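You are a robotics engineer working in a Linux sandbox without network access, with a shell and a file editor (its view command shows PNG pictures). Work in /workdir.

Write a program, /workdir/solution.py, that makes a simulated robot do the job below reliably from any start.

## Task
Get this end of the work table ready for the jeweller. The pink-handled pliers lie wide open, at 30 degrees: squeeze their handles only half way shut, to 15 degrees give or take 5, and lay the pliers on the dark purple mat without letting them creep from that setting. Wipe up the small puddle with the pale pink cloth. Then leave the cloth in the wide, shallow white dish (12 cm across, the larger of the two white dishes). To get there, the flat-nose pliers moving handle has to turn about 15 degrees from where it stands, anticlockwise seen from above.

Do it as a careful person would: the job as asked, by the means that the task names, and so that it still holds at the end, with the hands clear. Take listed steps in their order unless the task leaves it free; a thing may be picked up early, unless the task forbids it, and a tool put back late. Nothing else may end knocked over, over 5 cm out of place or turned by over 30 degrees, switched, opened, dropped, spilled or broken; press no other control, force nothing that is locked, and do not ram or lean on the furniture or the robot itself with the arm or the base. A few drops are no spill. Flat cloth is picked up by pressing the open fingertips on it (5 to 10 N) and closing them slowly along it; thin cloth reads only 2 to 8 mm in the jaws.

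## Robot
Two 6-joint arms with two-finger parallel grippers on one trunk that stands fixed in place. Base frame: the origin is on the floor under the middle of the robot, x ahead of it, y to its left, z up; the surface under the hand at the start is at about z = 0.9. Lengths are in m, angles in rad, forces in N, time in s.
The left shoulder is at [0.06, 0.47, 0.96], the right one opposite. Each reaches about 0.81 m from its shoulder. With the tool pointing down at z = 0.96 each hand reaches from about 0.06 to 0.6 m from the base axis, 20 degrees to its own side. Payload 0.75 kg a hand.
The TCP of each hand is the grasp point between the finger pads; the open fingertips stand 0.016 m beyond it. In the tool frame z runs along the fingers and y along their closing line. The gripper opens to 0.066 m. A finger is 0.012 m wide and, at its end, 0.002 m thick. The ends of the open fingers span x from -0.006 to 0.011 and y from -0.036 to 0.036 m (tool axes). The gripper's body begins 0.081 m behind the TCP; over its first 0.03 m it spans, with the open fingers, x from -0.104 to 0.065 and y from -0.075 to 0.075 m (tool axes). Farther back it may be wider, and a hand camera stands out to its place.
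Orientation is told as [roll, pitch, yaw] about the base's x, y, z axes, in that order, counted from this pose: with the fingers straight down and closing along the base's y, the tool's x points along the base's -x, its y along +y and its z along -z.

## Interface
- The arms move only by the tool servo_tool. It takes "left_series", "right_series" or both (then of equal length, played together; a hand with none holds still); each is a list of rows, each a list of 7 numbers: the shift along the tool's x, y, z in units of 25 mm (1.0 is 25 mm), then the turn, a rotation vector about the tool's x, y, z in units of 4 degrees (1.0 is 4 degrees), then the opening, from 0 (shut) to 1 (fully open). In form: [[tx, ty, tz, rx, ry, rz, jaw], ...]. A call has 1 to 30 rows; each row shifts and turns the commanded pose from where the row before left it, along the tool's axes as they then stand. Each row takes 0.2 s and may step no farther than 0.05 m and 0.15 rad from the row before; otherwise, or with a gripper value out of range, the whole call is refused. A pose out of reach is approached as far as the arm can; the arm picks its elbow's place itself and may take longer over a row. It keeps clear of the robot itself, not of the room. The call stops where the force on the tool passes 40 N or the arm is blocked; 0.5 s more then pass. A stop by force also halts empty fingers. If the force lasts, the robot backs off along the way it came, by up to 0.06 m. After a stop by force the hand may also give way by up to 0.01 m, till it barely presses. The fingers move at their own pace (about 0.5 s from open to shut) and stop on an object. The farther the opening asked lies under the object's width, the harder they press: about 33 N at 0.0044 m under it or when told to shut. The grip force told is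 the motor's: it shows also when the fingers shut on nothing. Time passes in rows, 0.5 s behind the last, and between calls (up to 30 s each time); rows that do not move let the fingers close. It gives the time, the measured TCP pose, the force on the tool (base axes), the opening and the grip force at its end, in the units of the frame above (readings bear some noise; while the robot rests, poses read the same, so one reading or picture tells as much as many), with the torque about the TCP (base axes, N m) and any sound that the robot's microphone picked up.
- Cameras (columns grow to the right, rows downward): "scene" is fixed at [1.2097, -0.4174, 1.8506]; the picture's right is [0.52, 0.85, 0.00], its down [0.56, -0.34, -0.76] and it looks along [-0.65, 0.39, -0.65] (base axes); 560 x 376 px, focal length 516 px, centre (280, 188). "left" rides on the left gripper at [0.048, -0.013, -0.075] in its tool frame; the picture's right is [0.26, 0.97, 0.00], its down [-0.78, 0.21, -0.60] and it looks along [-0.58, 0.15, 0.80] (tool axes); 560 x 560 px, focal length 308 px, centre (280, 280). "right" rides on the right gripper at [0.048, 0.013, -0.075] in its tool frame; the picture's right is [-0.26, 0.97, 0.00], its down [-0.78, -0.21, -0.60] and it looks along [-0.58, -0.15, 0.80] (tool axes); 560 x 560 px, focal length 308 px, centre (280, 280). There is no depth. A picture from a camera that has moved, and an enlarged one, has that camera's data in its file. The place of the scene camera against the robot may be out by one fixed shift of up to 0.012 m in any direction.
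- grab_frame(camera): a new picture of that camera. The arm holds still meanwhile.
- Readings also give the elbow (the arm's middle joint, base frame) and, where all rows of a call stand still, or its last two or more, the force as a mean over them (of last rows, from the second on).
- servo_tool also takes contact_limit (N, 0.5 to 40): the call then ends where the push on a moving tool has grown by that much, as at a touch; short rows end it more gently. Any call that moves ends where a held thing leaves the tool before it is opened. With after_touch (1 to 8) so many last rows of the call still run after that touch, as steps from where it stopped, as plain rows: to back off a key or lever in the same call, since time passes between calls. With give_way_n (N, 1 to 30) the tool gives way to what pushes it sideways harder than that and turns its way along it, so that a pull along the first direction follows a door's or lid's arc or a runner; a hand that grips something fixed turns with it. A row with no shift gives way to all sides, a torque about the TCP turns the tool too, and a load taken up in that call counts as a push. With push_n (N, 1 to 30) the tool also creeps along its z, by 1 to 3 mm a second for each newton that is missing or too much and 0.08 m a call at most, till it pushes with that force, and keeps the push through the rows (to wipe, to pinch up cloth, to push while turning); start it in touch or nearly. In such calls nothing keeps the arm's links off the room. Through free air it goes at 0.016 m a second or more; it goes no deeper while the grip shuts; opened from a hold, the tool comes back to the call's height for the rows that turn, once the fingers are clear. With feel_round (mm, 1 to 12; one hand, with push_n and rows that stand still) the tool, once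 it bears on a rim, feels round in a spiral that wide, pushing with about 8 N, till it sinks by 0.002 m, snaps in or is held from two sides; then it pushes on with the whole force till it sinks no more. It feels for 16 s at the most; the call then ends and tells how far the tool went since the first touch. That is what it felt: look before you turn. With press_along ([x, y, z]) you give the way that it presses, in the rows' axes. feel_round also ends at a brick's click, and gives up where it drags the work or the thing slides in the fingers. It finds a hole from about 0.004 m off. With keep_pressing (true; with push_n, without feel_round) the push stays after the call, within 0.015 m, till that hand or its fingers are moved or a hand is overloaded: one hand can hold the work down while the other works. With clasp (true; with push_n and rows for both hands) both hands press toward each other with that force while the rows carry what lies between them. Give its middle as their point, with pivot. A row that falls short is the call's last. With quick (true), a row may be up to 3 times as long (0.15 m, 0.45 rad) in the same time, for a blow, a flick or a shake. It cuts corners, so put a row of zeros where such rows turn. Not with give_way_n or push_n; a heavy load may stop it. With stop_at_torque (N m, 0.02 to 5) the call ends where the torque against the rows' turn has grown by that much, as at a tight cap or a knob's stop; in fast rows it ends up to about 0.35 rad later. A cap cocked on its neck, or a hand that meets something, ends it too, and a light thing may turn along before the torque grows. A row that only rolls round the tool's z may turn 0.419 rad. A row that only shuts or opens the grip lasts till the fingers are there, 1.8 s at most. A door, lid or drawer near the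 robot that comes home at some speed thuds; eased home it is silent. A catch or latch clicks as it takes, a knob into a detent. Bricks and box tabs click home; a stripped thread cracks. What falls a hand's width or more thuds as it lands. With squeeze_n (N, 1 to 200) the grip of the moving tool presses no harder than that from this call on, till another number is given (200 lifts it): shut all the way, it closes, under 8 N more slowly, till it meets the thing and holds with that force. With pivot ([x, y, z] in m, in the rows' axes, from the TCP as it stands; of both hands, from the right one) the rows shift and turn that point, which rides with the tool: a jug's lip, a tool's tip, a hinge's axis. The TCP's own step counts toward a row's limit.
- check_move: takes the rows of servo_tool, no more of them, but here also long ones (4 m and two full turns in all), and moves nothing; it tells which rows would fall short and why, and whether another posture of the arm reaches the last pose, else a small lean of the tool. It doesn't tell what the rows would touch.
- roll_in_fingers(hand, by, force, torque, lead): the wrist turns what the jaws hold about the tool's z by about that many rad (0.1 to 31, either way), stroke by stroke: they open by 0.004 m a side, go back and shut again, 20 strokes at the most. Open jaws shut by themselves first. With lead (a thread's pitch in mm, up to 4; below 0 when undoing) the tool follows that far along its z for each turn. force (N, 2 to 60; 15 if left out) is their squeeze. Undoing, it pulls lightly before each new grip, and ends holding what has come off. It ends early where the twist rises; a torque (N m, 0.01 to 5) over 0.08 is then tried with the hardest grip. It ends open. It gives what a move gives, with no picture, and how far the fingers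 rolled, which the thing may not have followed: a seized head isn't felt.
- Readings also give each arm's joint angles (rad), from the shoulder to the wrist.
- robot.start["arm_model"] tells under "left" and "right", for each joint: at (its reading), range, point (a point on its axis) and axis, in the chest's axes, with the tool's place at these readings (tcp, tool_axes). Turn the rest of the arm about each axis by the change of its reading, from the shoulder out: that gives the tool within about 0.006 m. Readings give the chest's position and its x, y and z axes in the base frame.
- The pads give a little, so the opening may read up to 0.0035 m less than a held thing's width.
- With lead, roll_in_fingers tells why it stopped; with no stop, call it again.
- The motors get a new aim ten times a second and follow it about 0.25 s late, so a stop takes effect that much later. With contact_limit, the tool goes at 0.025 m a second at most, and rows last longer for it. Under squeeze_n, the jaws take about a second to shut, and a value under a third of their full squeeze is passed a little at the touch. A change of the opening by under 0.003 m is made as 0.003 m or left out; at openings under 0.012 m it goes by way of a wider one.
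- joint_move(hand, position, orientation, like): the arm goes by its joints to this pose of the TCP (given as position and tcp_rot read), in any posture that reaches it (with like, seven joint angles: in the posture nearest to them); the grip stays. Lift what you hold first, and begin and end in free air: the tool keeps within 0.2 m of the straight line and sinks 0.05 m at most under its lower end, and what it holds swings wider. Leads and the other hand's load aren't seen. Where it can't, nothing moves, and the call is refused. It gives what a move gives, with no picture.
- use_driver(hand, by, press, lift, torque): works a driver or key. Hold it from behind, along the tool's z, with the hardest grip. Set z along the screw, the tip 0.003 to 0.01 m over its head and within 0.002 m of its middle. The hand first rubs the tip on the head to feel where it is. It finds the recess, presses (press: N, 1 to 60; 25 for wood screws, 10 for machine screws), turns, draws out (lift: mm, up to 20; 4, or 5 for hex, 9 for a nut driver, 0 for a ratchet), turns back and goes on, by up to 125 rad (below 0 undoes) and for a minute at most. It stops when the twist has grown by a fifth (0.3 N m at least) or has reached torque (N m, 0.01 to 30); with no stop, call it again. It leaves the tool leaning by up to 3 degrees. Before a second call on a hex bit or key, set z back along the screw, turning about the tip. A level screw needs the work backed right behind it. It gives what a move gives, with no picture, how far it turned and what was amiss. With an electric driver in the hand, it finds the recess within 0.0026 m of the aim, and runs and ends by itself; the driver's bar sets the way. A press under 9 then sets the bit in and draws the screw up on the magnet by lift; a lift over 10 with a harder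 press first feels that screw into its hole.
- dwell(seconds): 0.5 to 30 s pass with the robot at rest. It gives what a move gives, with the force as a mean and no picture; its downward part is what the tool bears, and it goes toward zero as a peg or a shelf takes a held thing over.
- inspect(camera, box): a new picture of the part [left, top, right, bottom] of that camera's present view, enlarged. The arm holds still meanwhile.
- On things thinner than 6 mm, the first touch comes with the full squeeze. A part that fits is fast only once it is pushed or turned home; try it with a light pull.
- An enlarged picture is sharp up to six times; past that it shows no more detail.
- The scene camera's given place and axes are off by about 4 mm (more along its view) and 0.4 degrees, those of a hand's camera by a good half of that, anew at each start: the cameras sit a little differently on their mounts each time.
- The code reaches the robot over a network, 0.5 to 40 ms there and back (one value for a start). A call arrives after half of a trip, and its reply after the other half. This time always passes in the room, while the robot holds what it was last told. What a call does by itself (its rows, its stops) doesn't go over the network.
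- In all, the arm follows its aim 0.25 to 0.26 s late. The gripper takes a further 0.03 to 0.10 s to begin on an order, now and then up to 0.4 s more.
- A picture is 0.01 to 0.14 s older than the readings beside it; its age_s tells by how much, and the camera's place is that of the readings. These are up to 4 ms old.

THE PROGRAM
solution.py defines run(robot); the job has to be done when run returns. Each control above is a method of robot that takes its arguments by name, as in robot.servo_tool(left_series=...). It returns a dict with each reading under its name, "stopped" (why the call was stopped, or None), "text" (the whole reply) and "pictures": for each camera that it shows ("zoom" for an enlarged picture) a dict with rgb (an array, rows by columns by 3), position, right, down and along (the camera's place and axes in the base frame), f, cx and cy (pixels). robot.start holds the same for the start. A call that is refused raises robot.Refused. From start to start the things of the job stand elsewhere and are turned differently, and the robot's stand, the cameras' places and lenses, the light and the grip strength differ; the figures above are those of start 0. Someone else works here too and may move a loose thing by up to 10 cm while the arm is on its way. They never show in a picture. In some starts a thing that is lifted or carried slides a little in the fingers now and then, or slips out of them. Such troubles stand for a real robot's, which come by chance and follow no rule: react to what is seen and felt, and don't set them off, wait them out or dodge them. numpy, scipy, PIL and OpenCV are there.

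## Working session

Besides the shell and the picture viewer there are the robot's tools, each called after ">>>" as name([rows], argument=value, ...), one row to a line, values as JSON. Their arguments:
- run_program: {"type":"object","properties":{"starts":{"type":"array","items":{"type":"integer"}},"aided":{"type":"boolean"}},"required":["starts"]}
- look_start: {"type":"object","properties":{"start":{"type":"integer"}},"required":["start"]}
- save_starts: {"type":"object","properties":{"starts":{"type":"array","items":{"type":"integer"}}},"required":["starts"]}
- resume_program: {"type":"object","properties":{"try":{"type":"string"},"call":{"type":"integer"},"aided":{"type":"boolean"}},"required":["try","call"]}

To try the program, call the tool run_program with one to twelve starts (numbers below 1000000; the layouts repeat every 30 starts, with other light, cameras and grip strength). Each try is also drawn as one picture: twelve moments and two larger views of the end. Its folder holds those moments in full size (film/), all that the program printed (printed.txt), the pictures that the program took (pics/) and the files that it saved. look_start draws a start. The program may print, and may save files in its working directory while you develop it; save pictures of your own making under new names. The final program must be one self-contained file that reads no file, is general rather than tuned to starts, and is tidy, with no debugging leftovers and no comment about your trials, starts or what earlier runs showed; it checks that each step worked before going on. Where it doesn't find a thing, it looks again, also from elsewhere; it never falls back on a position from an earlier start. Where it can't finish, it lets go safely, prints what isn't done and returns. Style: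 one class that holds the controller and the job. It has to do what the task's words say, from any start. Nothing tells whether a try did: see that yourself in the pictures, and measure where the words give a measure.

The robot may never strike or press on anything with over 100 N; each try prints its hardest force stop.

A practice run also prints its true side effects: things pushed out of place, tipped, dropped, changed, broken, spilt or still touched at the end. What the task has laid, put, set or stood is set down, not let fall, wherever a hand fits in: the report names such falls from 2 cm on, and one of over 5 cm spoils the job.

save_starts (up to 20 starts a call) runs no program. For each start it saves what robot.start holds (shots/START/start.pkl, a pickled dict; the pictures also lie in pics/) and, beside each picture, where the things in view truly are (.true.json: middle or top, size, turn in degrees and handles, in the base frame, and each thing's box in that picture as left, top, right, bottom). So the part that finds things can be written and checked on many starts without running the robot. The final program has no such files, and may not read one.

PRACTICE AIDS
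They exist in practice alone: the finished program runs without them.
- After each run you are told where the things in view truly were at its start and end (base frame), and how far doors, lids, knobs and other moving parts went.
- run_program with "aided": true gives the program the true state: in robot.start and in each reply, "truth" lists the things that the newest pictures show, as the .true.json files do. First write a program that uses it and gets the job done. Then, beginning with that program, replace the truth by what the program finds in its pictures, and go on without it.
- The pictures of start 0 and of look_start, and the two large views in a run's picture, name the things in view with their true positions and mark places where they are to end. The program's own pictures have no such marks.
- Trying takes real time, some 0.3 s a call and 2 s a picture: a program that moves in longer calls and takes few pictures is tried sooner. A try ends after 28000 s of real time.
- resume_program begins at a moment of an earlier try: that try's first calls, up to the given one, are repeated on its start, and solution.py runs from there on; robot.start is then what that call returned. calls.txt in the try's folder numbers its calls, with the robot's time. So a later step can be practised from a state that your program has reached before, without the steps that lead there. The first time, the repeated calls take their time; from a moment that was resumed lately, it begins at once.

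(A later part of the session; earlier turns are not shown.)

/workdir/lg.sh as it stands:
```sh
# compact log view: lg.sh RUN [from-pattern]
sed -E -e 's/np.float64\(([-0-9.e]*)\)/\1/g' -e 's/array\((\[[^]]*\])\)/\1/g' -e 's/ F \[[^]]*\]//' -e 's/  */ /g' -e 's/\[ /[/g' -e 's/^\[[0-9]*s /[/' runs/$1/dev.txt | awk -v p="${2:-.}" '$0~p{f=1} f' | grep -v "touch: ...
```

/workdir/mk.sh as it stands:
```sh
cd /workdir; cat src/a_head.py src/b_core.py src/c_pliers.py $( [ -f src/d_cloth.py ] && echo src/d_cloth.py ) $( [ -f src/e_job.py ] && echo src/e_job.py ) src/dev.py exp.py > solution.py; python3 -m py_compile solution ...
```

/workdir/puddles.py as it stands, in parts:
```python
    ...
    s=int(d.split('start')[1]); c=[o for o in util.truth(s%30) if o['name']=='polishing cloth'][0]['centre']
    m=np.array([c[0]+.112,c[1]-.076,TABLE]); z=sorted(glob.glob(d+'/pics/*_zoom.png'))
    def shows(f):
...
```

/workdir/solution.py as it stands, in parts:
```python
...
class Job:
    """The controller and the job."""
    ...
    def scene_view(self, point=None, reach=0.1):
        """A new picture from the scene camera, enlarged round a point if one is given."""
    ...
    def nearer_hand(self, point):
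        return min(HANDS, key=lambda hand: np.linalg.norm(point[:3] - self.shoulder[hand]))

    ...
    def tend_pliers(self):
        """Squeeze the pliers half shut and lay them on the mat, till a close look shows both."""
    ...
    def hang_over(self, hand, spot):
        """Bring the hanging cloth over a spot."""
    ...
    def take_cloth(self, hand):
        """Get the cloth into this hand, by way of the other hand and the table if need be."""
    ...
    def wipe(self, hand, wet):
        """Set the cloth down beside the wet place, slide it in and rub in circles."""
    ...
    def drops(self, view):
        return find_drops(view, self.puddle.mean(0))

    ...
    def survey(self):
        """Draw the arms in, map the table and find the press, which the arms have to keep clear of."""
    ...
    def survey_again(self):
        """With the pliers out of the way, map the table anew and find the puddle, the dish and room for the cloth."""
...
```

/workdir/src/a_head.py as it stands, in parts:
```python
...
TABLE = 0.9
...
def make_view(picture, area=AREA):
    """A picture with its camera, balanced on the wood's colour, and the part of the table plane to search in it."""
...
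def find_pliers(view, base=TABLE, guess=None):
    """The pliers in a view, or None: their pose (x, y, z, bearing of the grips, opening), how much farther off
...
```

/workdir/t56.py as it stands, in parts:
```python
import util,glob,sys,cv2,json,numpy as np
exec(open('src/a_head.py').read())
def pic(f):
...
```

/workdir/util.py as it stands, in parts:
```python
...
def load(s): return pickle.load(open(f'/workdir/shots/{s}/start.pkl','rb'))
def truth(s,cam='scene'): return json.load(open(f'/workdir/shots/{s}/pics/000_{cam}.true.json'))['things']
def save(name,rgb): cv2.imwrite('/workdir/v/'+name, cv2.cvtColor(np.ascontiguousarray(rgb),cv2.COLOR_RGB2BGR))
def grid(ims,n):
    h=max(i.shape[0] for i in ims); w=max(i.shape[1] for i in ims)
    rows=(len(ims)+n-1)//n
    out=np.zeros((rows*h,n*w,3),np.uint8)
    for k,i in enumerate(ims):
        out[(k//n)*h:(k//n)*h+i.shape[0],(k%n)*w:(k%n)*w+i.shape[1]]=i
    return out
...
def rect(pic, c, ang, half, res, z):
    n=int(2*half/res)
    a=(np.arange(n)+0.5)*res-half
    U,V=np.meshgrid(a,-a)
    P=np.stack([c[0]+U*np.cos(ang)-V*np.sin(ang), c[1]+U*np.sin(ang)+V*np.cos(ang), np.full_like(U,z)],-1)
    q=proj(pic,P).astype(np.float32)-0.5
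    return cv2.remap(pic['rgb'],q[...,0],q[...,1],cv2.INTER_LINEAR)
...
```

View /workdir/v/a.png

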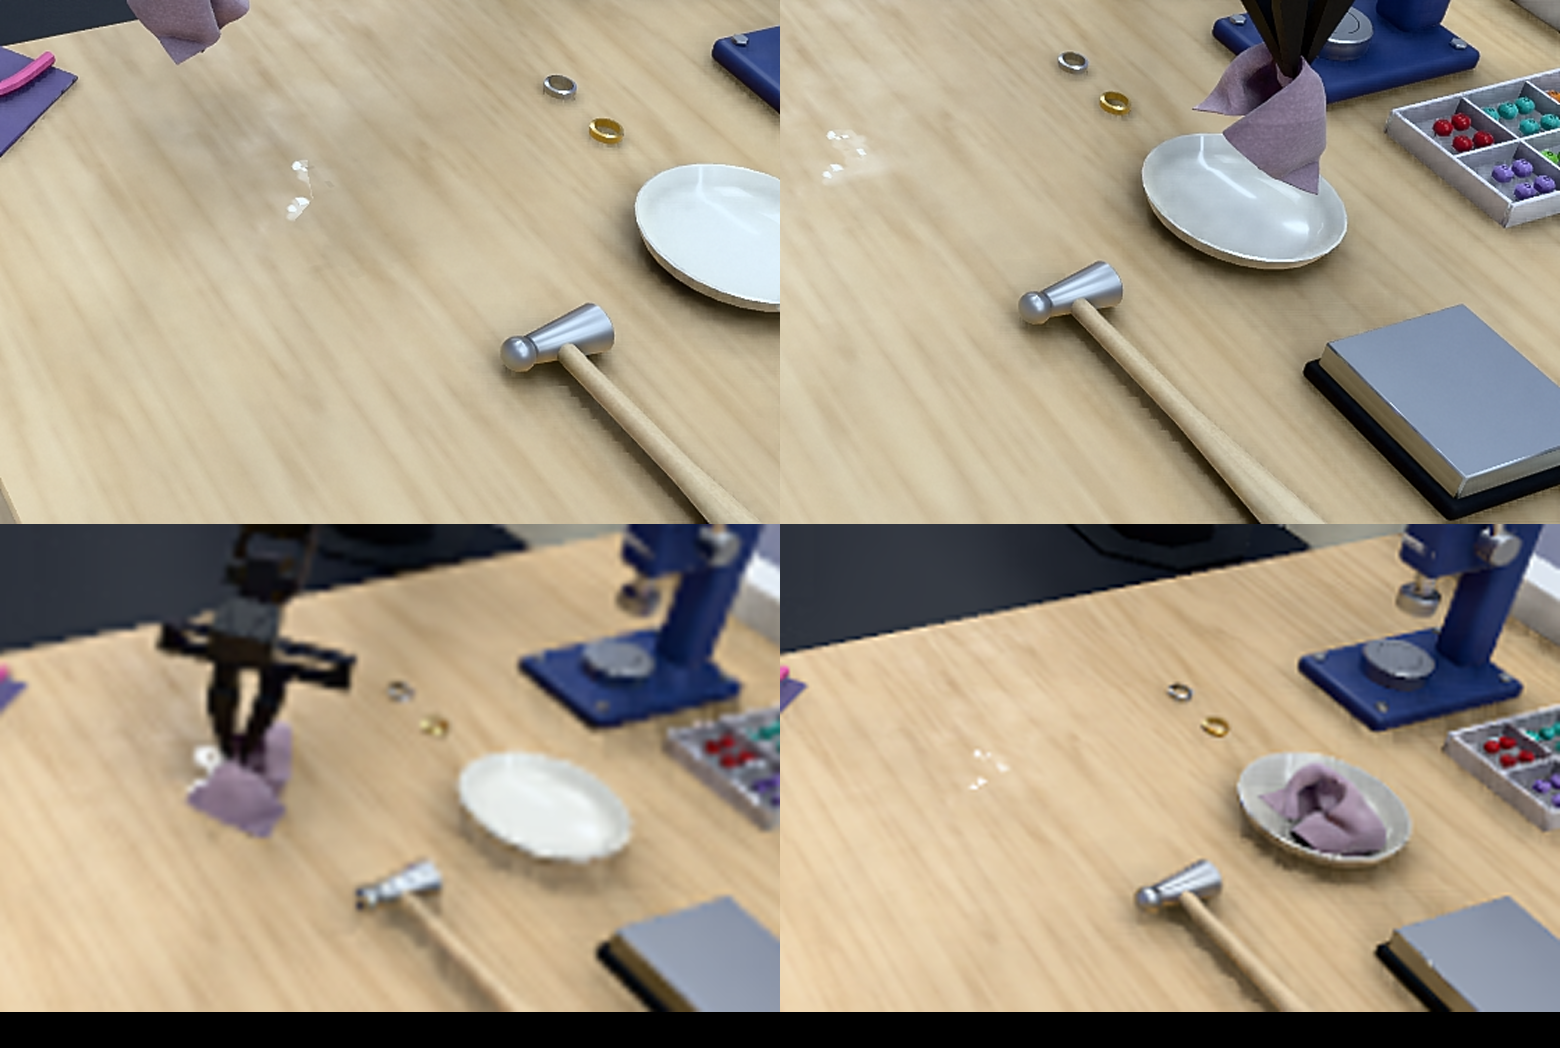

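```bash
cd /workdir && python3 - <<'E'
import util,numpy as np
print([ (o['name'],{k:v for k,v in o.items() if k in('centre','top','size','yaw')}) for o in util.truth(22)])
for s in range(30):
    T=util.truth(s); c=[o for o in T if o['name']=='polishing cloth'][0]['centre']
    m=np.array([c[0]+.112,c[1]-.076]); out=[]
    for o in T:
        if any(k in o['name'] for k in('cloth','pliers')): continue
        p=o.get('centre') or o.get('top')
        if p is None or 'size' not in o: continue
        a=np.radians(o.get('yaw',0)); d=np.array(m)-p[:2]; l=np.array([d[0]*np.cos(a)+d[1]*np.sin(a),-d[0]*np.sin(a)+d[1]*np.cos(a)])
        g=np.linalg.norm(np.maximum(abs(l)-np.array(o['size'][:2])/2,0)); out.append((round(g*1000),o['name'][:14],int(np.degrees(np.arctan2(-d[1],-d[0])))))
    print(s,np.round(m,2),sorted(out)[:3])
E
sed -n 826,846p solution.py; sed -n 805,826p solution.py
```

```text
[('flat-nose pliers moving handle', {'centre': [0.508, -0.044, 0.905]}), ('flat-nose pliers', {'centre': [0.472, -0.064, 0.905], 'size': [0.132, 0.033, 0.01], 'yaw': -68.0}), ('bead mat', {'top': [0.337, -0.174, 0.904], 'size': [0.12, 0.09], 'yaw': -9.0}), ('polishing cloth', {'centre': [0.388, 0.107, 0.901]}), ('drip dish', {'top': [0.6, 0.26, 0.904], 'size': [0.075, 0.075], 'yaw': -59.0}), ('plain ring', {'centre': [0.42, 0.23, 0.903], 'size': [0.021, 0.021, 0.006], 'yaw': -180.0}), ('plain ring', {'centre': [0.47, 0.23, 0.903], 'size': [0.021, 0.021, 0.006], 'yaw': -180.0}), ('bead mat', {'centre': [0.337, -0.174, 0.902], 'size': [0.13, 0.1, 0.004], 'yaw': -9.0}), ('ring reducing press ram', {'centre': [0.47, 0.41, 1.037]}), ('ring reducing press lever', {'centre': [0.5, 0.384, 1.203]}), ('drip dish', {'centre': [0.6, 0.26, 0.911], 'size': [0.124, 0.118, 0.021], 'yaw': -59.0})]
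0 [0.5  0.03] [(191, 'plain ring', 98), (202, 'plain ring', 111), (210, 'drip dish', 62)]
1 [ 0.55 -0.07] [(133, 'bead mat', -138), (140, 'bead mat', -138), (163, 'drip dish', 75)]
2 [0.5  0.03] [(147, 'drip dish', 65), (174, 'drip dish', 65), (191, 'plain ring', 98)]
3 [ 0.5  -0.07] [(173, 'drip dish', 69), (190, 'plain ring', 98), (194, 'drip dish', 69)]
4 [ 0.5  -0.12] [(119, 'bead mat', -134), (126, 'bead mat', -134), (191, 'drip dish', 75)]
5 [ 0.5  -0.07] [(136, 'drip dish', 59), (169, 'drip dish', 59), (181, 'bead mat', -127)]
6 [ 0.5  -0.07] [(176, 'drip dish', 59), (191, 'plain ring', 98), (198, 'drip dish', 59)]
7 [ 0.5  -0.12] [(180, 'drip dish', 75), (204, 'bead mat', -133), (209, 'bead mat', -133)]
8 [ 0.5  -0.07] [(149, 'bead mat', -136), (156, 'bead mat', -136), (191, 'plain ring', 98)]
9 [ 0.55 -0.07] [(170, 'drip dish', 68), (191, 'plain ring', 98), (199, 'drip dish', 68)]
10 [ 0.5  -0.07] [(158, 'bead mat', -139), (165, 'bead mat', -139), (190, 'plain ring', 98)]
11 [0.5  0.03] [(180, 'bead mat', -140), (187, 'bead mat', -140), (191, 'plain ring', 98)]
12 [ 0.5  -0.07] [(176, 'drip dish', 69), (178, 'bead mat', -138), (185, 'bead mat', -138)]
13 [ 0.5  -0.02] [(112, 'drip dish', 63), (142, 'drip dish', 63), (160, 'bead mat', -142)]
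14 [ 0.5  -0.07] [(134, 'drip dish', 66), (159, 'drip dish', 66), (191, 'plain ring', 98)]
15 [0.5  0.03] [(151, 'bead mat', -137), (157, 'bead mat', -137), (191, 'plain ring', 98)]
16 [ 0.55 -0.12] [(163, 'drip dish', 74), (168, 'bead mat', -142), (174, 'bead mat', -142)]
17 [0.5  0.03] [(152, 'drip dish', 61), (157, 'bead mat', -135), (164, 'bead mat', -135)]
18 [ 0.55 -0.02] [(164, 'bead mat', -115), (171, 'bead mat', -115), (191, 'plain ring', 98)]
19 [0.5  0.03] [(122, 'bead mat', -125), (129, 'bead mat', -125), (142, 'drip dish', 53)]
20 [ 0.5  -0.07] [(137, 'drip dish', 64), (148, 'bead mat', -135), (155, 'bead mat', -135)]
21 [0.5  0.03] [(129, 'drip dish', 64), (162, 'drip dish', 64), (178, 'bead mat', -138)]
22 [0.5  0.03] [(167, 'drip dish', 66), (189, 'bead mat', -128), (190, 'plain ring', 98)]
23 [ 0.5  -0.07] [(188, 'drip dish', 64), (191, 'plain ring', 98), (202, 'plain ring', 111)]
24 [ 0.5  -0.12] [(153, 'drip dish', 64), (178, 'drip dish', 64), (181, 'bead mat', -121)]
25 [ 0.5  -0.02] [(170, 'bead mat', -133), (177, 'bead mat', -133), (184, 'drip dish', 64)]
26 [ 0.5  -0.02] [(146, 'drip dish', 64), (159, 'bead mat', -126), (164, 'bead mat', -126)]
27 [ 0.5  -0.07] [(149, 'drip dish', 68), (155, 'bead mat', -131), (162, 'bead mat', -131)]
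28 [ 0.5  -0.07] [(165, 'bead mat', -141), (170, 'bead mat', -141), (190, 'plain ring', 98)]
29 [ 0.5  -0.12] [(119, 'bead mat', -121), (126, 'bead mat', -121), (128, 'drip dish', 72)]
            position = position + 0.003 * inward
        return position

    def stance(self, hand, points, grip=TIP * UP, most=40, yaw=None):
        """The cost and the tool axes with which a point of the tool gets to all these points most easily."""
        outward = self.outward(hand, np.mean(points, 0))
        best = np.inf, None
        for lean in np.radians(np.arange(0, most + 1, 4)):
            for side in np.radians([0, 15, -15, 30, -30, 45, -45, 65, -65]):
                for twist in ([0] if yaw is None else [0, 0.25, -0.25]):
                    cost = lean + 0.1 * abs(side) + abs(twist)
                    axes = aim(outward + side if yaw is None else yaw + twist, lean, outward + side)
                    for point in points:
                        if cost < best[0]:
                            cost += self.strain(hand, point - axes @ grip, axes) / len(points)
                    if cost < best[0]:
                        best = cost, axes
        return best

    def tucked(self, hand, outward, height=0.2):
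        return at_height(self.shoulder[hand] + 0.22 * heading(outward), TABLE + height), aim(outward)
            return 1.0
        gaps = np.linalg.norm(balls[:, None, :3] + self.error[hand][1] - self.obstacles[:, :3], axis=2)
        return float((gaps - balls[:, 3:] - self.obstacles[:, 3]).min())

    def strain(self, hand, position, axes):
        """How awkward a true pose is for an arm; infinite where it can't or mustn't go."""
        position, axes = self.for_motors(hand, position, axes)
        balls, stretch, bend, twist = self.arm_balls(hand, position, axes)
        gap = self.clearance(hand, balls)
        yaw = wrap(swing_and_yaw(axes)[1] - self.outward(hand, balls[12, :3]))
        if (not 0.2 < stretch <= STRETCH or not 0.35 < bend < 2.1 or max(abs(twist), abs(yaw)) > 2.95 or gap < 0.02
                or (balls[13:, 2] - balls[13:, 3]).min() < TABLE + 0.012):
            return np.inf
        return 12 * max(0.0, stretch - 0.565) + 12 * max(0.0, 0.06 - gap) + max(0.0, abs(twist) - 2.8)

    def within_reach(self, hand, position, axes):
        """The position, drawn toward the shoulder as far as the arm's length asks."""
        inward = -heading(self.outward(hand, position))
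        for _ in range(60):
            if self.arm_balls(hand, *self.for_motors(hand, position, axes))[1] <= STRETCH - 0.003:
                break
            position = position + 0.003 * inward
```

```bash
cd /workdir && cp solution.py solution_039.py && cp -r src src_v2 && cat t55.out; cat > exp.py <<'E'
def main(robot):
    j = Job(robot)
    j.survey(); j.tend_pliers(); j.survey_again()
    wet = j.puddle
    hand = j.nearer_hand(j.dish)
    j.take_cloth(hand)
    j.ckpt('held')
    m = wet.mean(0)
    for k in range(2):
        j.wipe(hand, wet)
        j.hang_over(hand, j.room + [0, 0.1, 0])
        j.log('drops', len(j.drops(j.scene_view(m, 0.17))))
        j.scene_view(m, 0.09)
E
sh mk.sh
```

```text
(no output)
```

>>> run_program(starts=[1022])

```text
start 1022: the program ran to its end; ended at 233 s after 158 calls; force stops 0; side effects: cloth is still touched; picture: runs/040_start1022/film.png
truly, at the start (base frame, m): flat-nose pliers moving handle middle [0.537, -0.062, 0.905], turned to 30.0 degrees (shut 0.0, open 30.0); flat-nose pliers middle [0.497, -0.075, 0.905], turned -78.0 degrees; bead mat top [0.307, -0.158, 0.904], turned 128.0 degrees; polishing cloth middle [0.388, 0.106, 0.901], its own corners [[0.461, 0.185, 0.902], [0.314, 0.179, 0.902], [0.316, 0.032, 0.901], [0.463, 0.039, 0.901]], 100% lying open; drip dish top [0.593, 0.232, 0.904], turned -1.0 degrees; plain ring middle [0.42, 0.23, 0.903], turned 180.0 degrees; plain ring middle [0.47, 0.23, 0.903], turned 180.0 degrees; bead mat middle [0.307, -0.158, 0.902], turned 128.0 degrees; ring reducing press ram middle [0.47, 0.41, 1.037], slid to -0.0 (shut 0.0, open 0.046); drip dish middle [0.593, 0.232, 0.911], turned -1.0 degrees; ring reducing press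 lever middle [0.5, 0.384, 1.203], turned to -0.0 degrees (shut 0.0, open 65.0)
truly, at the end (base frame, m): flat-nose pliers moving handle middle [0.309, -0.131, 0.909], turned to 13.8 degrees (shut 0.0, open 30.0); flat-nose pliers middle [0.296, -0.162, 0.909], turned -44.0 degrees; bead mat top [0.307, -0.158, 0.904], turned 128.0 degrees; polishing cloth middle [0.347, 0.089, 1.0], its own corners [[0.366, 0.1, 0.962], [0.307, 0.102, 0.982], [0.35, 0.09, 0.969], [0.38, 0.088, 0.952]], 22% lying open; drip dish top [0.593, 0.232, 0.904], turned -1.0 degrees; plain ring middle [0.42, 0.23, 0.903], turned 180.0 degrees; plain ring middle [0.47, 0.23, 0.903], turned 180.0 degrees; bead mat middle [0.307, -0.158, 0.902], turned 128.0 degrees; drip dish middle [0.593, 0.232, 0.911], turned -1.0 degrees; ring reducing press ram middle [0.47, 0.41, 1.037], slid to -0.0 (shut 0.0, open 0.046); ring reducing press lever middle [0.5, 0.384, 1.203], turned to -0.0 degrees (shut 0.0, open 65.0); composing table clasps drawer middle [0.6, 0.051, 0.736], slid to 0.0 (shut 0.0, open 0.668); chasing hammer middle [0.75, 0.08, 0.914], turned -176.0 degrees
truly, parts that move: flat-nose pliers moving handle turns from 0 (shut) to 30 (open) degrees: 30 at the start, 13.6 to 30 on the way, 13.8 at the end; ring reducing press ram slides from 0 (shut) to 46 (open) mm: -0 at the start, -0 to -0 on the way, -0 at the end; ring reducing press lever turns from 0 (shut) to 65 (open) degrees: -0 at the start, -0 to -0 on the way, -0 at the end; composing table clasps drawer slides from 0 (shut) to 668 (open) mm: 0 at the start, 0 to 0 on the way, 0 at the end; composing table chains drawer slides from 0 (shut) to 668 (open) mm: 0 at the start, 0 to 0 on the way, 0 at the end
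```

```bash
cd /workdir && cat t55.out; sh lg.sh 040_start1022 "puddle" | cut -c1-200; cat > t57.py <<'E'
import util,glob,sys,cv2,json,numpy as np
exec(open('src/a_head.py').read())
def pic(f):
    p=json.load(open(f[:-3]+'json')); p={k:(np.array(v) if isinstance(v,list) else v) for k,v in p.items()}
    p['rgb']=cv2.cvtColor(cv2.imread(f),cv2.COLOR_BGR2RGB); return p
ims=[]; n=int(sys.argv[1])
for d in sys.argv[2:]:
    d='runs/'+d; s=int(d.split('start')[1]); c=[o for o in util.truth(s%30) if o['name']=='polishing cloth'][0]['centre']
    m=np.array([c[0]+.112,c[1]-.076,TABLE])
    for f in sorted(glob.glob(d+'/pics/*_zoom.png'))[-n:]:
        p=util.rect(pic(f),m,0,.11,.0007,TABLE).copy(); cv2.putText(p,d[5:8]+' '+f.split('/')[-1],(4,16),0,0.5,(255,0,0),1); ims.append(p)
util.save('a.png',util.grid(ims,5))
E
python3 t57.py 5 040_start1022
```

```text
1020 [#015 51,-7]31 32 [#029 47,-11]30 31 30 30 30 30 30 30 30 30 30 29 26 26 25 25 22 21 18 15 15 15 16 16 [#146 33,-20]17 17 17 18
1021 [#015 53,-17]31 30 30 30 30 30 30 30 30 28 26 24 23 22 18 17 16 16 16 16 16 16 10 10 10 10 10 10 10 10 11 12 14 18 18 17 19 19 [#209 35,-21]13 13
1022 [#015 51,-10]30 30 30 30 29 28 27 26 26 25 9 9 9 9 9 9 9 9 10 11 14 18 16 16 17 17 [#165 31,-18]14 13
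1023 [#015 52,-16]30 31 31 31 31 31 31 31 31 31 31 31 30 28 23 23 22 20 15 15 15 15 16 [#128 35,-28]14 14
1024 [#015 50,-24]30 [#018 53,-31]20 20 20 20 20 20 20 20 20 20 20 20 20 19 19 18 12 12 12 12 12 [#138 38,-26]11 11 11
1025 [#015 50,-19]29 29 29 29 29 29 29 29 29 29 28 26 25 25 23 23 20 19 17 17 16 15 14 14 14 14 [#145 37,-28]16 16
1026 [#015 52,-16]30 30 30 30 30 30 30 30 29 29 27 25 22 21 17 17 15 15 15 15 [#141 33,-28]17 17 14
1027 [#015 52,-23]29 29 29 29 28 29 28 28 27 27 27 25 23 20 18 15 14 15 15 16 [#126 33,-31]14 14
1028 [#020 51,-18]30 30 31 31 31 31 31 31 31 31 31 30 28 28 27 21 20 19 17 15 15 15 14 15 [#141 32,-26]18 18
1029 [#015 56,-19]30 30 30 30 31 31 30 30 30 29 28 24 23 20 19 17 17 16 15 16 16 16 [#139 38,-29]14 14
[#120] puddle [509. 39.4 900. ] 23.92 dish [606.2 237.6 904. ] room [360. 0. 900.]
[#121] cloth ([399.2, 115.7, 900. ], 1.0, 0) 
[#122] travel left [0, 1] 0.04 0.04
[#125] look left 0.78 True error [-0.4 0.9 -2.4] [12.3 9.8 -2.2]
[#125] cloth ([400.3, 115. , 900. ], 0.87, 0) 
[#125] travel left [0, 1] 0.04 0.04
[#127] overlap 0.98 
[#127] hover p [401. 113.9 948.2] swing [-0.7 -0.1] yaw -46.1 w 66.0 g 0.2 
[#131] pinched p [401.5 111.9 915.9] swing [-1.3 -0.7] yaw -46.1 w 3.0 g 3.3 
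[#132] lifted p [400.8 111.2 1035.3] swing [0.1 0.3] yaw -45.9 w 2.3 g 20.1 
[#132] CKPT held call 131
[#132] travel left [0, 1] 0.04 0.04
[#136] wipe start p [441.8 84.6 922.6] swing [-16.4 -17. ] yaw -43.9 w 2.3 g 20.0 
[#139] wipe end p [487.8 65.2 919.4] swing [-16.2 -17.6] yaw -43.5 w 2.3 g 20.0 
[#140] travel left [0, 1] 0.04 0.04
[#144] drops 13
[#145] travel left [0, 1] 0.04 0.04
[#150] wipe start p [433.6 82.5 922.9] swing [-16.9 -16.7] yaw -44.5 w 2.3 g 20.0 
[#153] wipe end p [489.8 67.6 920. ] swing [-16.6 -17.5] yaw -43.7 w 2.0 g 19.9 
[#154] travel left [0, 1] 0.04 0.04
[#158] drops 0
```

View /workdir/v/a.png

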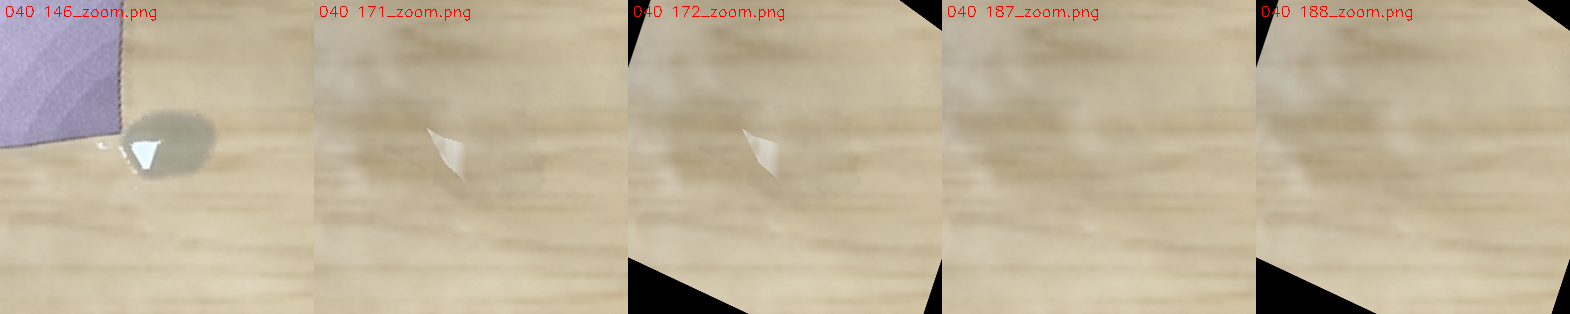

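```bash
cd /workdir && cat src/c_pliers.py; sed -n '/    def between/,/    def pushing/p' src/b_core.py
```

```text
    # ---- the pliers

    def surface_under(self, pliers):
        return self.mat[2] if inside_mat(self.mat, pliers_middle(pliers)) > 0 else TABLE

    def see_pliers(self, hand, matched=True):
        """Find the pliers in a hand's picture; their size in it also tells the hand's height."""
        view = self.look(hand) if matched else self.hand_view(hand)
        surface = self.surface_under(self.pliers)
        found = find_pliers(view, surface, np.r_[self.pliers[:2], surface + PLIERS_HALF_HEIGHT, self.pliers[3:]])
        if found is None or found['overlap'] < 0.85:
            anew = find_pliers(view, surface)
            if anew is not None and (found is None or anew['overlap'] > found['overlap']):
                found = anew
        self.log('   pliers', found and (found['pose'] * [1000, 1000, 1000, 57.3, 57.3], round(found['scale'], 3), round(found['overlap'], 2), round(found['shown'], 2)), TP(self))
        if found is None:
            return False
        self.pliers = found['pose']
        if found['shown'] > 0.5:
            pivot = self.pliers[:3]
            self.correct(hand, view, dict(view, position=pivot + (view['position'] - pivot) * found['scale']))
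        return True

    def view_pliers(self, hand, yaw):
        """Bring a hand's camera over the pliers and look, following them if they have been moved."""
        self.rise(hand, 0.055)
        self.set_jaw(hand, OPENING)
        for _ in range(3):
            middle = self.pliers[:3] + 0.04 * heading(self.pliers[3])
            if self.travel(hand, *self.viewpoint(hand, middle, 0.085, yaw)) or not self.see_pliers(hand):
                return False
            if np.linalg.norm(self.pliers[:3] + 0.04 * heading(self.pliers[3]) - middle) < 0.025:
                break
        return True

    def plan_setting(self, hand):
        """The pose with the fingertips outside the two grips or, if these are shut too far, between them; or None."""
        along = self.pliers[3]
        spot = self.pliers[:3] + (0.026 if self.pliers[4] > HALF_SHUT else 0.068) * heading(along)
        options = []
        for skew in np.radians([0, 4, -4, 8, -8, 12, -12]):
            for pitch in np.radians(np.arange(-27, 28, 3)):
                for roll in np.radians([0, 3, -3]):
                    axes = turn(roll * heading(along)) @ aim(along + np.pi + skew, pitch, along + skew)
                    position = spot - axes @ PAD_EDGE
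                    cost = self.strain(hand, position + 0.012 * UP, axes) + abs(pitch) + 2 * abs(skew) + 5 * abs(roll)
                    options.append((cost, position, axes))
        best = min(options, key=lambda option: option[0])
        return None if best[0] == np.inf else best[1:]

    def plan_grip(self, hand):
        """The pose for a grip on one handle from which the pliers can be laid on the mat, or None.
        The fingers close where that handle lies when the pliers are just half shut."""
        options = []
        for side in (1, -1):
            along = self.pliers[3] + side * (HALF_SHUT - self.pliers[4] / 2 + HOLD[2])
            spot = self.pliers[:3] + turn((along - side * HOLD[2]) * UP) @ (HOLD * [1, side, 0])
            for flip in (np.pi, 0.0):
                for pitch in np.radians(np.arange(-36, 37, 4)):
                    for roll in np.radians([0, 4, -4, 8, -8]):
                        axes = turn(roll * heading(along)) @ aim(along + flip, pitch, along)
                        position = spot - axes @ PAD
                        cost = self.strain(hand, position + 0.012 * UP, axes) + abs(pitch) + 3 * abs(roll)
                        options.append((cost + 0.3 * (flip == 0), position, axes))
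        plans = [(cost + self.plan_laying(hand, position, axes)[0], position, axes)
                 for cost, position, axes in sorted(options, key=lambda option: option[0])[:30]]
        best = min(plans, key=lambda plan: plan[0])
        return None if best[0] == np.inf else best[1:]

    def plan_laying(self, hand, position, axes):
        """For a hand that holds the pliers at this pose: the cost of laying them along the middle of the mat,
        and the poses of the hand and of the pliers then."""
        middle, plans = at_height(self.mat, self.mat[2] + PLIERS_HALF_HEIGHT), []
        for off in (0, 0.15, -0.15, 0.3, -0.3, 0.6, -0.6, 1.0, -1.0):
            for along in self.mat[3] + off + np.array([0, np.pi]):
                angle = wrap(along - self.pliers[3])
                rotation = turn(angle * UP)
                moved, moved_axes = middle + rotation @ (position - pliers_middle(self.pliers)), rotation @ axes
                swing = abs(wrap(swing_and_yaw(moved_axes)[1] - self.outward(hand, moved))
                            - wrap(swing_and_yaw(axes)[1] - self.outward(hand, position)))
                pivot = middle + rotation @ (self.pliers[:3] - pliers_middle(self.pliers))
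                plans.append((2 * abs(off) + 0.08 * swing + self.strain(hand, moved + 0.02 * UP, moved_axes),
                              moved, moved_axes, np.r_[pivot, along, self.pliers[4]]))
        return min(plans, key=lambda plan: plan[0])

    def close_in(self, hand, plan, opening):
        """Bring the fingertips down at the pliers, planning anew at each look; gives the last planned pose or None.
        Pliers for which there is no plan are drawn nearer instead."""
        step, setting = plan(hand), self.pliers[4]
        if step is not None:
            if not self.view_pliers(hand, swing_and_yaw(step[1])[1]):
                return None
            step = plan(hand)
        for height in (0.035, 0.035, 0.035, 0.018, 0.018, 0.018):
            if step is None:
                break
            goal, axes = step[0] + height * UP, step[1]
            position, now = self.pose(hand)
            aside, askew = np.linalg.norm((position - goal)[:2]), np.linalg.norm(rotvec(axes @ now.T))
            if height > 0.02 and aside < 0.012 and askew < 0.1 and position[2] < goal[2] + 0.02:
                continue
            if height < 0.02 and self.jaw[hand] != opening:
                self.rise(hand, 0.05)
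                self.set_jaw(hand, opening)
            if height < 0.02 and aside < 0.003 and askew < 0.05 and position[2] < goal[2] + 0.008:
                break
            if aside > 0.03 or askew > 0.3:
                self.rise(hand, 0.06)
                self.travel(hand, self.within_reach(hand, at_height(goal, TABLE + 0.07), axes), axes)
            goal = self.within_reach(hand, goal, axes)
            self.go(hand, goal, axes, step=0.015)
            self.settle(hand, goal, axes, 0.0015 if height < 0.02 else 0.004)
            show(self, hand, 'close_in')
            if not self.see_pliers(hand, matched=False):
                return None
            step = plan(hand)
        if step is None:
            self.draw_pliers_nearer(hand)
            return None
        if np.linalg.norm((self.pose(hand)[0] - step[0])[:2]) > 0.012 or abs(self.pliers[4] - setting) > 2.5 * LEEWAY:
            return None
        self.sink(hand, step[0] + 0.003 * UP, step[1])
        landed = self.touch_down(hand, self.surface_under(self.pliers))
        # Fingertips that bear on the table drag the soft arm aside as they close.
        self.nudge(hand, 0.005 * UP)
        show(self, hand, f'landed {landed}')
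        return step if landed else None

    def squeeze_pliers(self, hand):
        """Squeeze the handles half shut, looking after each step. Once in touch the fingers take short bites,
        each with a run-up, as they cannot make a short step and a long one would kick the loose joint shut."""
        if self.close_in(hand, self.plan_setting, OPENING) is None:
            return
        height = self.reading(hand)[0][2]
        for _ in range(30):
            if not self.see_pliers(hand, matched=False) or self.pliers[4] < HALF_SHUT + np.radians(0.7):
                break
            position, axes = self.pose(hand)
            along = (position + axes @ PAD_EDGE - self.pliers[:3]) @ heading(self.pliers[3])
            span, final = (span_across_grips(opening, along) for opening in (self.pliers[4], HALF_SHUT))
            risen = self.reading(hand)[0][2] - height
            if self.width(hand) < span - 0.012:
                break
            if risen > 0.002:
                self.nudge(hand, -risen * UP)
            elif self.jaw[hand] - JAW_STEP > span + 0.001:
                self.set_jaw(hand, self.jaw[hand] - JAW_STEP)
            else:
                goal = self.jaw[hand] - np.clip(0.6 * (span - final), 0.0006, 0.0015)
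                self.set_jaw(hand, self.width(hand) + 0.004)
                self.set_jaw(hand, goal)
            show(self, hand, 'squeezed')
        self.ease_jaw(hand, OPENING)

    def spread_pliers(self, hand):
        """Open handles that have gone too far shut, from between them."""
        if self.close_in(hand, self.plan_setting, 0.0) is None:
            return
        self.set_jaw(hand, 0.012)
        for _ in range(18):
            if not self.see_pliers(hand, matched=False) or self.pliers[4] > HALF_SHUT - np.radians(1.5):
                break
            self.set_jaw(hand, self.jaw[hand] + JAW_STEP)
            show(self, hand, 'spread')
        self.set_jaw(hand, max(0.012, self.width(hand) - 0.012))

    def draw_pliers_nearer(self, hand):
        """Slide pliers that lie too far off for a grip toward the arm, with the shut fingertips between the handles."""
        if not self.view_pliers(hand, None):
            return
        spot = self.pliers[:3] + 0.045 * heading(self.pliers[3])
        axes = self.stance(hand, [spot + 0.015 * UP], most=60)[1]
        if axes is None:
            raise RuntimeError('the pliers lie out of reach')
        hover, shift = spot + 0.025 * UP - TIP * axes[:, 2], -0.07 * heading(self.outward(hand, spot))
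        self.travel(hand, hover, axes, step=0.02)
        self.settle(hand, hover, axes, 0.003)
        lying = self.pliers
        if not self.see_pliers(hand, matched=False) or np.linalg.norm(self.pliers[:3] - lying[:3]) > 0.012:
            return
        self.set_jaw(hand, 0.0)
        self.touch_down(hand, TABLE)
        show(self, hand, 'between')
        self.slide(hand, [spot + shift], 1.5, 0.005)
        self.pliers[:3] += 0.5 * shift
        show(self, hand, 'drawn')

    def see_mat(self, hand):
        """Find the mat again from two sides, as a hand over it hides a part from each; tells whether it was seen."""
        seen = False
        for view in (self.scene_view(self.mat[:3], 0.19), self.hand_view(hand)):
            mat = find_mat(view, self.mat)
            self.log('   mat', None if mat is None else mat * [1000, 1000, 1000, 57.3], TM(self))
            if mat is not None:
                self.mat, seen = mat, True
        return seen

    def carry_pliers(self, hand):
        """Take the pliers by one handle, which leaves their joint unloaded, and set them down on the mat."""
        step = self.close_in(hand, self.plan_grip, 0.031)
        if step is None:
            return
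        self.ease_jaw(hand, 0.0135)
        show(self, hand, 'eased')
        self.set_jaw(hand, 0.0)
        show(self, hand, 'gripped')
        # A grip that lies off its place has turned the handle with it; each new try is judged less strictly.
        position, axes = self.pose(hand)
        aside = abs((position + axes @ PAD - step[0] - step[1] @ PAD) @ axes[:, 1])
        self.grips += 1
        self.log('aside', round(aside * 1000, 1))
        if 0.006 < self.width(hand) < 0.018 and aside < 0.002 + 0.0008 * self.grips:
            self.move_to_mat(hand)
        self.ease_jaw(hand, 0.031)
        show(self, hand, 'open')

    def move_to_mat(self, hand):
        """Lift the held pliers a little, bring them over the mat, wherever that lies by then, and lower them."""
        held, lying = self.pose(hand), self.pliers
        lost = self.go(hand, self.within_reach(hand, held[0] + 0.035 * UP, held[1]), held[1], step=0.008)
        for _ in range(6):
            short = held[0][2] + CARRY - self.pose(hand)[0][2]
            if not lost and short > 0.004:
                lost = self.nudge(hand, min(short, 0.01) * UP, step=0.005)
        show(self, hand, 'lifted')
        for _ in range(4):
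            cost, goal, axes, laid = self.plan_laying(hand, *held)
            if lost or cost == np.inf or np.linalg.norm((goal - self.pose(hand)[0])[:2]) < 0.015:
                break
            lost = self.glide(hand, at_height(goal, held[0][2] + CARRY), axes) or self.holds_nothing(hand)
            lying = laid
            self.see_mat(hand)
        if not lost and not self.holds_nothing(hand):
            if cost < np.inf:
                self.settle(hand, goal + 0.02 * UP, axes, 0.003)
                lying = laid
            self.touch_down(hand, self.surface_under(lying), 2.0)
            show(self, hand, 'set')
        self.pliers = lying

    def pliers_on_mat(self):
        ends = [line[-1] for line in grip_lines(self.pliers)] + [self.pliers[:3] - 0.04 * heading(self.pliers[3])]
        return inside_mat(self.mat, pliers_middle(self.pliers)) > 0.03 and inside_mat(self.mat, ends).min() > -0.022

    def tend_pliers(self):
        """Squeeze the pliers half shut and lay them on the mat, till a close look shows both."""
        self.mat = self.seek('mat', find_mat, self.mat)
        self.pliers = self.seek('pliers', find_pliers, self.pliers)['pose']
        hand, seen = self.nearer_hand(self.mat), False
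        for _ in range(16):
            miss, placed = self.pliers[4] - HALF_SHUT, self.pliers_on_mat()
            self.log('TEND', seen, round(np.degrees(miss), 1), placed)
            if seen or not placed:
                if miss > LEEWAY:
                    self.squeeze_pliers(hand)
                elif miss < -LEEWAY:
                    self.spread_pliers(hand)
                elif not placed:
                    self.carry_pliers(hand)
                else:
                    return
            seen = self.view_pliers(hand, swing_and_yaw(self.pose(hand)[1])[1])
            if not seen:
                self.pliers = self.seek('pliers', find_pliers, self.pliers)['pose']
            if not seen or inside_mat(self.mat, pliers_middle(self.pliers)) > -0.03 and not self.see_mat(hand):
                self.mat, seen = self.seek('mat', find_mat, self.mat), False
        raise RuntimeError('the pliers could not be brought half shut onto the mat')

    def check_pliers(self):
        """Look at the pliers once more, and tend them again if they or the mat have been moved since."""
        self.mat = self.seek('mat', find_mat, self.mat)
        self.pliers = self.seek('pliers', lambda view: find_pliers(view, self.mat[2]), self.pliers)['pose']
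        self.log('CHECK', self.pliers * [1000, 1000, 1000, 57.3, 57.3], self.pliers_on_mat(), TP(self))
        if not self.pliers_on_mat() or abs(self.pliers[4] - HALF_SHUT) > 1.3 * LEEWAY:
            self.tend_pliers()
    def between(self, hand, start, end, step):
        """Poses on a straight way whose turn stays within the wrist's range."""
        swings, yaws = [], []
        for position, axes in (start, end):
            swing, yaw = swing_and_yaw(axes)
            outward = self.outward(hand, position - self.links[hand][2] * axes[:, 2])
            swings.append(swing)
            yaws.append(outward + wrap(yaw - outward))
        angle = abs(yaws[1] - yaws[0]) + np.linalg.norm(swings[1] - swings[0])
        count = int(max(1, np.ceil(np.linalg.norm(end[0] - start[0]) / step), np.ceil(angle / min(0.14, 5 * step))))
        return [(start[0] + (end[0] - start[0]) * t,
                 turn(swings[0] + (swings[1] - swings[0]) * t) @ turn((yaws[0] + (yaws[1] - yaws[0]) * t) * UP) @ DOWN)
                for t in np.arange(1, count + 1) / count]

    def play(self, hand, poses, jaws=None, **options):
        """Command these poses (as the motors count them), one row each or as few as a row's limits allow;
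        gives why it stopped, if it did."""
        pending = list(zip(poses, [self.jaw[hand]] * len(poses) if jaws is None else jaws))
        while pending:
            rows = []
            while pending and len(rows) < 30:
                (position, axes), self.jaw[hand] = pending[0]
                last, last_axes = self.command[hand]
                shift, rotation = position - last, rotvec(last_axes.T @ axes)
                excess = max(np.linalg.norm(shift) / 0.048, np.linalg.norm(rotation) / 0.145)
                if excess > 1:
                    shift, rotation = shift / excess, rotation / excess
                else:
                    pending.pop(0)
                rows.append([*(last_axes.T @ shift / 0.025).tolist(), *(np.degrees(rotation) / 4).tolist(),
                             float(np.clip(self.jaw[hand] / OPENING, 0, 1))])
                self.command[hand] = last + shift, last_axes @ turn(rotation)
            stopped = self.note(self.robot.servo_tool(**{hand + '_series': rows}, **options))['stopped']
            astray = np.linalg.norm(self.command[hand][0] - self.reading(hand)[0]) > 0.03
            if stopped or astray or 'push_n' in options:
                self.command[hand] = self.reading(hand)
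            if stopped:
                return stopped
        return None

    def go(self, hand, position, axes, step=0.03, **options):
        return self.play(hand, self.between(hand, self.command[hand], self.for_motors(hand, position, axes), step),
                         **options)

    def nudge(self, hand, shift, rotation=np.eye(3), step=0.02, **options):
        """Move the command by so much, whatever the arm's lag."""
        position, axes = self.command[hand]
        return self.play(hand, self.between(hand, (position, axes), (position + shift, rotation @ axes), step),
                         **options)

    def settle(self, hand, position, axes, within=0.0015):
        """Work off what the soft joints leave of a move."""
        for _ in range(4):
            now, now_axes = self.pose(hand)
            shift, rotation = position - now, rotvec(axes @ now_axes.T)
            if np.linalg.norm(shift * [1, 1, 0.25]) < within and np.linalg.norm(rotation) < 10 * within:
                return
            self.nudge(hand, shift * [0.9, 0.9, 0.7], turn(0.8 * rotation))

    def sink(self, hand, position, axes):
        """Come down to a pose in short steps, each of which also works off the drift from the joints' friction."""
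        for _ in range(14):
            now, now_axes = self.pose(hand)
            shift = position - now
            blocked = self.command[hand][0][2] < self.reading(hand)[0][2] - 0.012
            self.log('   sink', shift * 1000, round((self.command[hand][0][2] - self.reading(hand)[0][2]) * 1000, 1))
            if shift[2] > -0.002 or blocked:
                return
            drop = 0.001 if np.linalg.norm(shift[:2]) > 0.004 else min(0.004, -shift[2])
            self.nudge(hand, at_height(0.9 * shift, -drop), turn(0.8 * rotvec(axes @ now_axes.T)))

    def set_jaw(self, hand, opening, rows=1, **options):
        jaws = list(np.linspace(self.jaw[hand], opening, rows + 1)[1:])
        return self.play(hand, [self.command[hand]] * rows, jaws, **options)

    def ease_jaw(self, hand, opening):
        """Move the fingers in the shortest steps they can make, so that they push a light thing but don't kick it."""
        steps = max(1, int(abs(opening - self.jaw[hand]) / JAW_STEP))
        jaws = list(np.repeat(np.linspace(self.jaw[hand], opening, steps + 1)[1:], 3))
        return self.play(hand, [self.command[hand]] * len(jaws), jaws)

    def glide(self, hand, position, axes):
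        """Go to a pose at the same height and lean in short stretches, making up after each for the joints' sag."""
        start, goal = self.reading(hand), self.for_motors(hand, position, axes)
        way = self.between(hand, start, goal, 0.011)
        turns = np.unwrap([swing_and_yaw(a)[1] for _, a in [start] + way])
        poses = [(p, self.error[hand][0].T @ turn((t - turns[-1]) * UP) @ axes) for (p, _), t in zip(way, turns[1:])]
        for first in range(0, len(poses), 4):
            lag = self.command[hand][0][2] - self.reading(hand)[0][2]
            stopped = self.play(hand, [(p + np.clip(lag, 0.008, 0.025) * UP, a) for p, a in poses[first:first + 4]])
            show(self, hand, 'glide')
            if stopped:
                return stopped
        return None

    def pushing(self, hand, force):
```

```bash
cd /workdir && cat > t58.py <<'E'
import glob,sys,cv2,json,numpy as np,util
exec(open('src/a_head.py').read())
def pic(f):
    p=json.load(open(f[:-3]+'json')); p={k:(np.array(v) if isinstance(v,list) else v) for k,v in p.items()}
    p['rgb']=cv2.cvtColor(cv2.imread(f),cv2.COLOR_BGR2RGB); return p
ims=[]
for spec in sys.argv[1:]:
    d,a,b=spec.split(':'); fs=sorted(glob.glob(f'runs/{d}/pics/*_right.png'))[1:]
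    for f in fs[int(a):int(b)]:
        P=pic(f); r=find_pliers(make_view(P),TABLE)
        p=cv2.resize(P['rgb'],(400,400),interpolation=cv2.INTER_AREA).copy()
        cv2.putText(p,f"{d[-4:]} #{f.split('/')[-1][:3]} "+('' if r is None else f"{np.degrees(r['pose'][4]):.1f}"),(4,18),0,0.6,(255,0,0),2); ims.append(p)
util.save('a.png',util.grid(ims,4))
E
python3 t58.py 039_start1022:8:12 039_start1021:20:24 039_start1024:0:4; head -12 runs/039_start1022/calls.txt
```

```text
1 2.3 s servo_tool
2 4.6 s servo_tool
3 5.3 s servo_tool
4 7.0 s servo_tool
5 8.5 s servo_tool
6 9.3 s servo_tool
7 9.3 s grab_frame
8 9.3 s inspect
9 9.5 s grab_frame
10 9.7 s grab_frame
11 13.0 s servo_tool
12 16.9 s servo_tool
```

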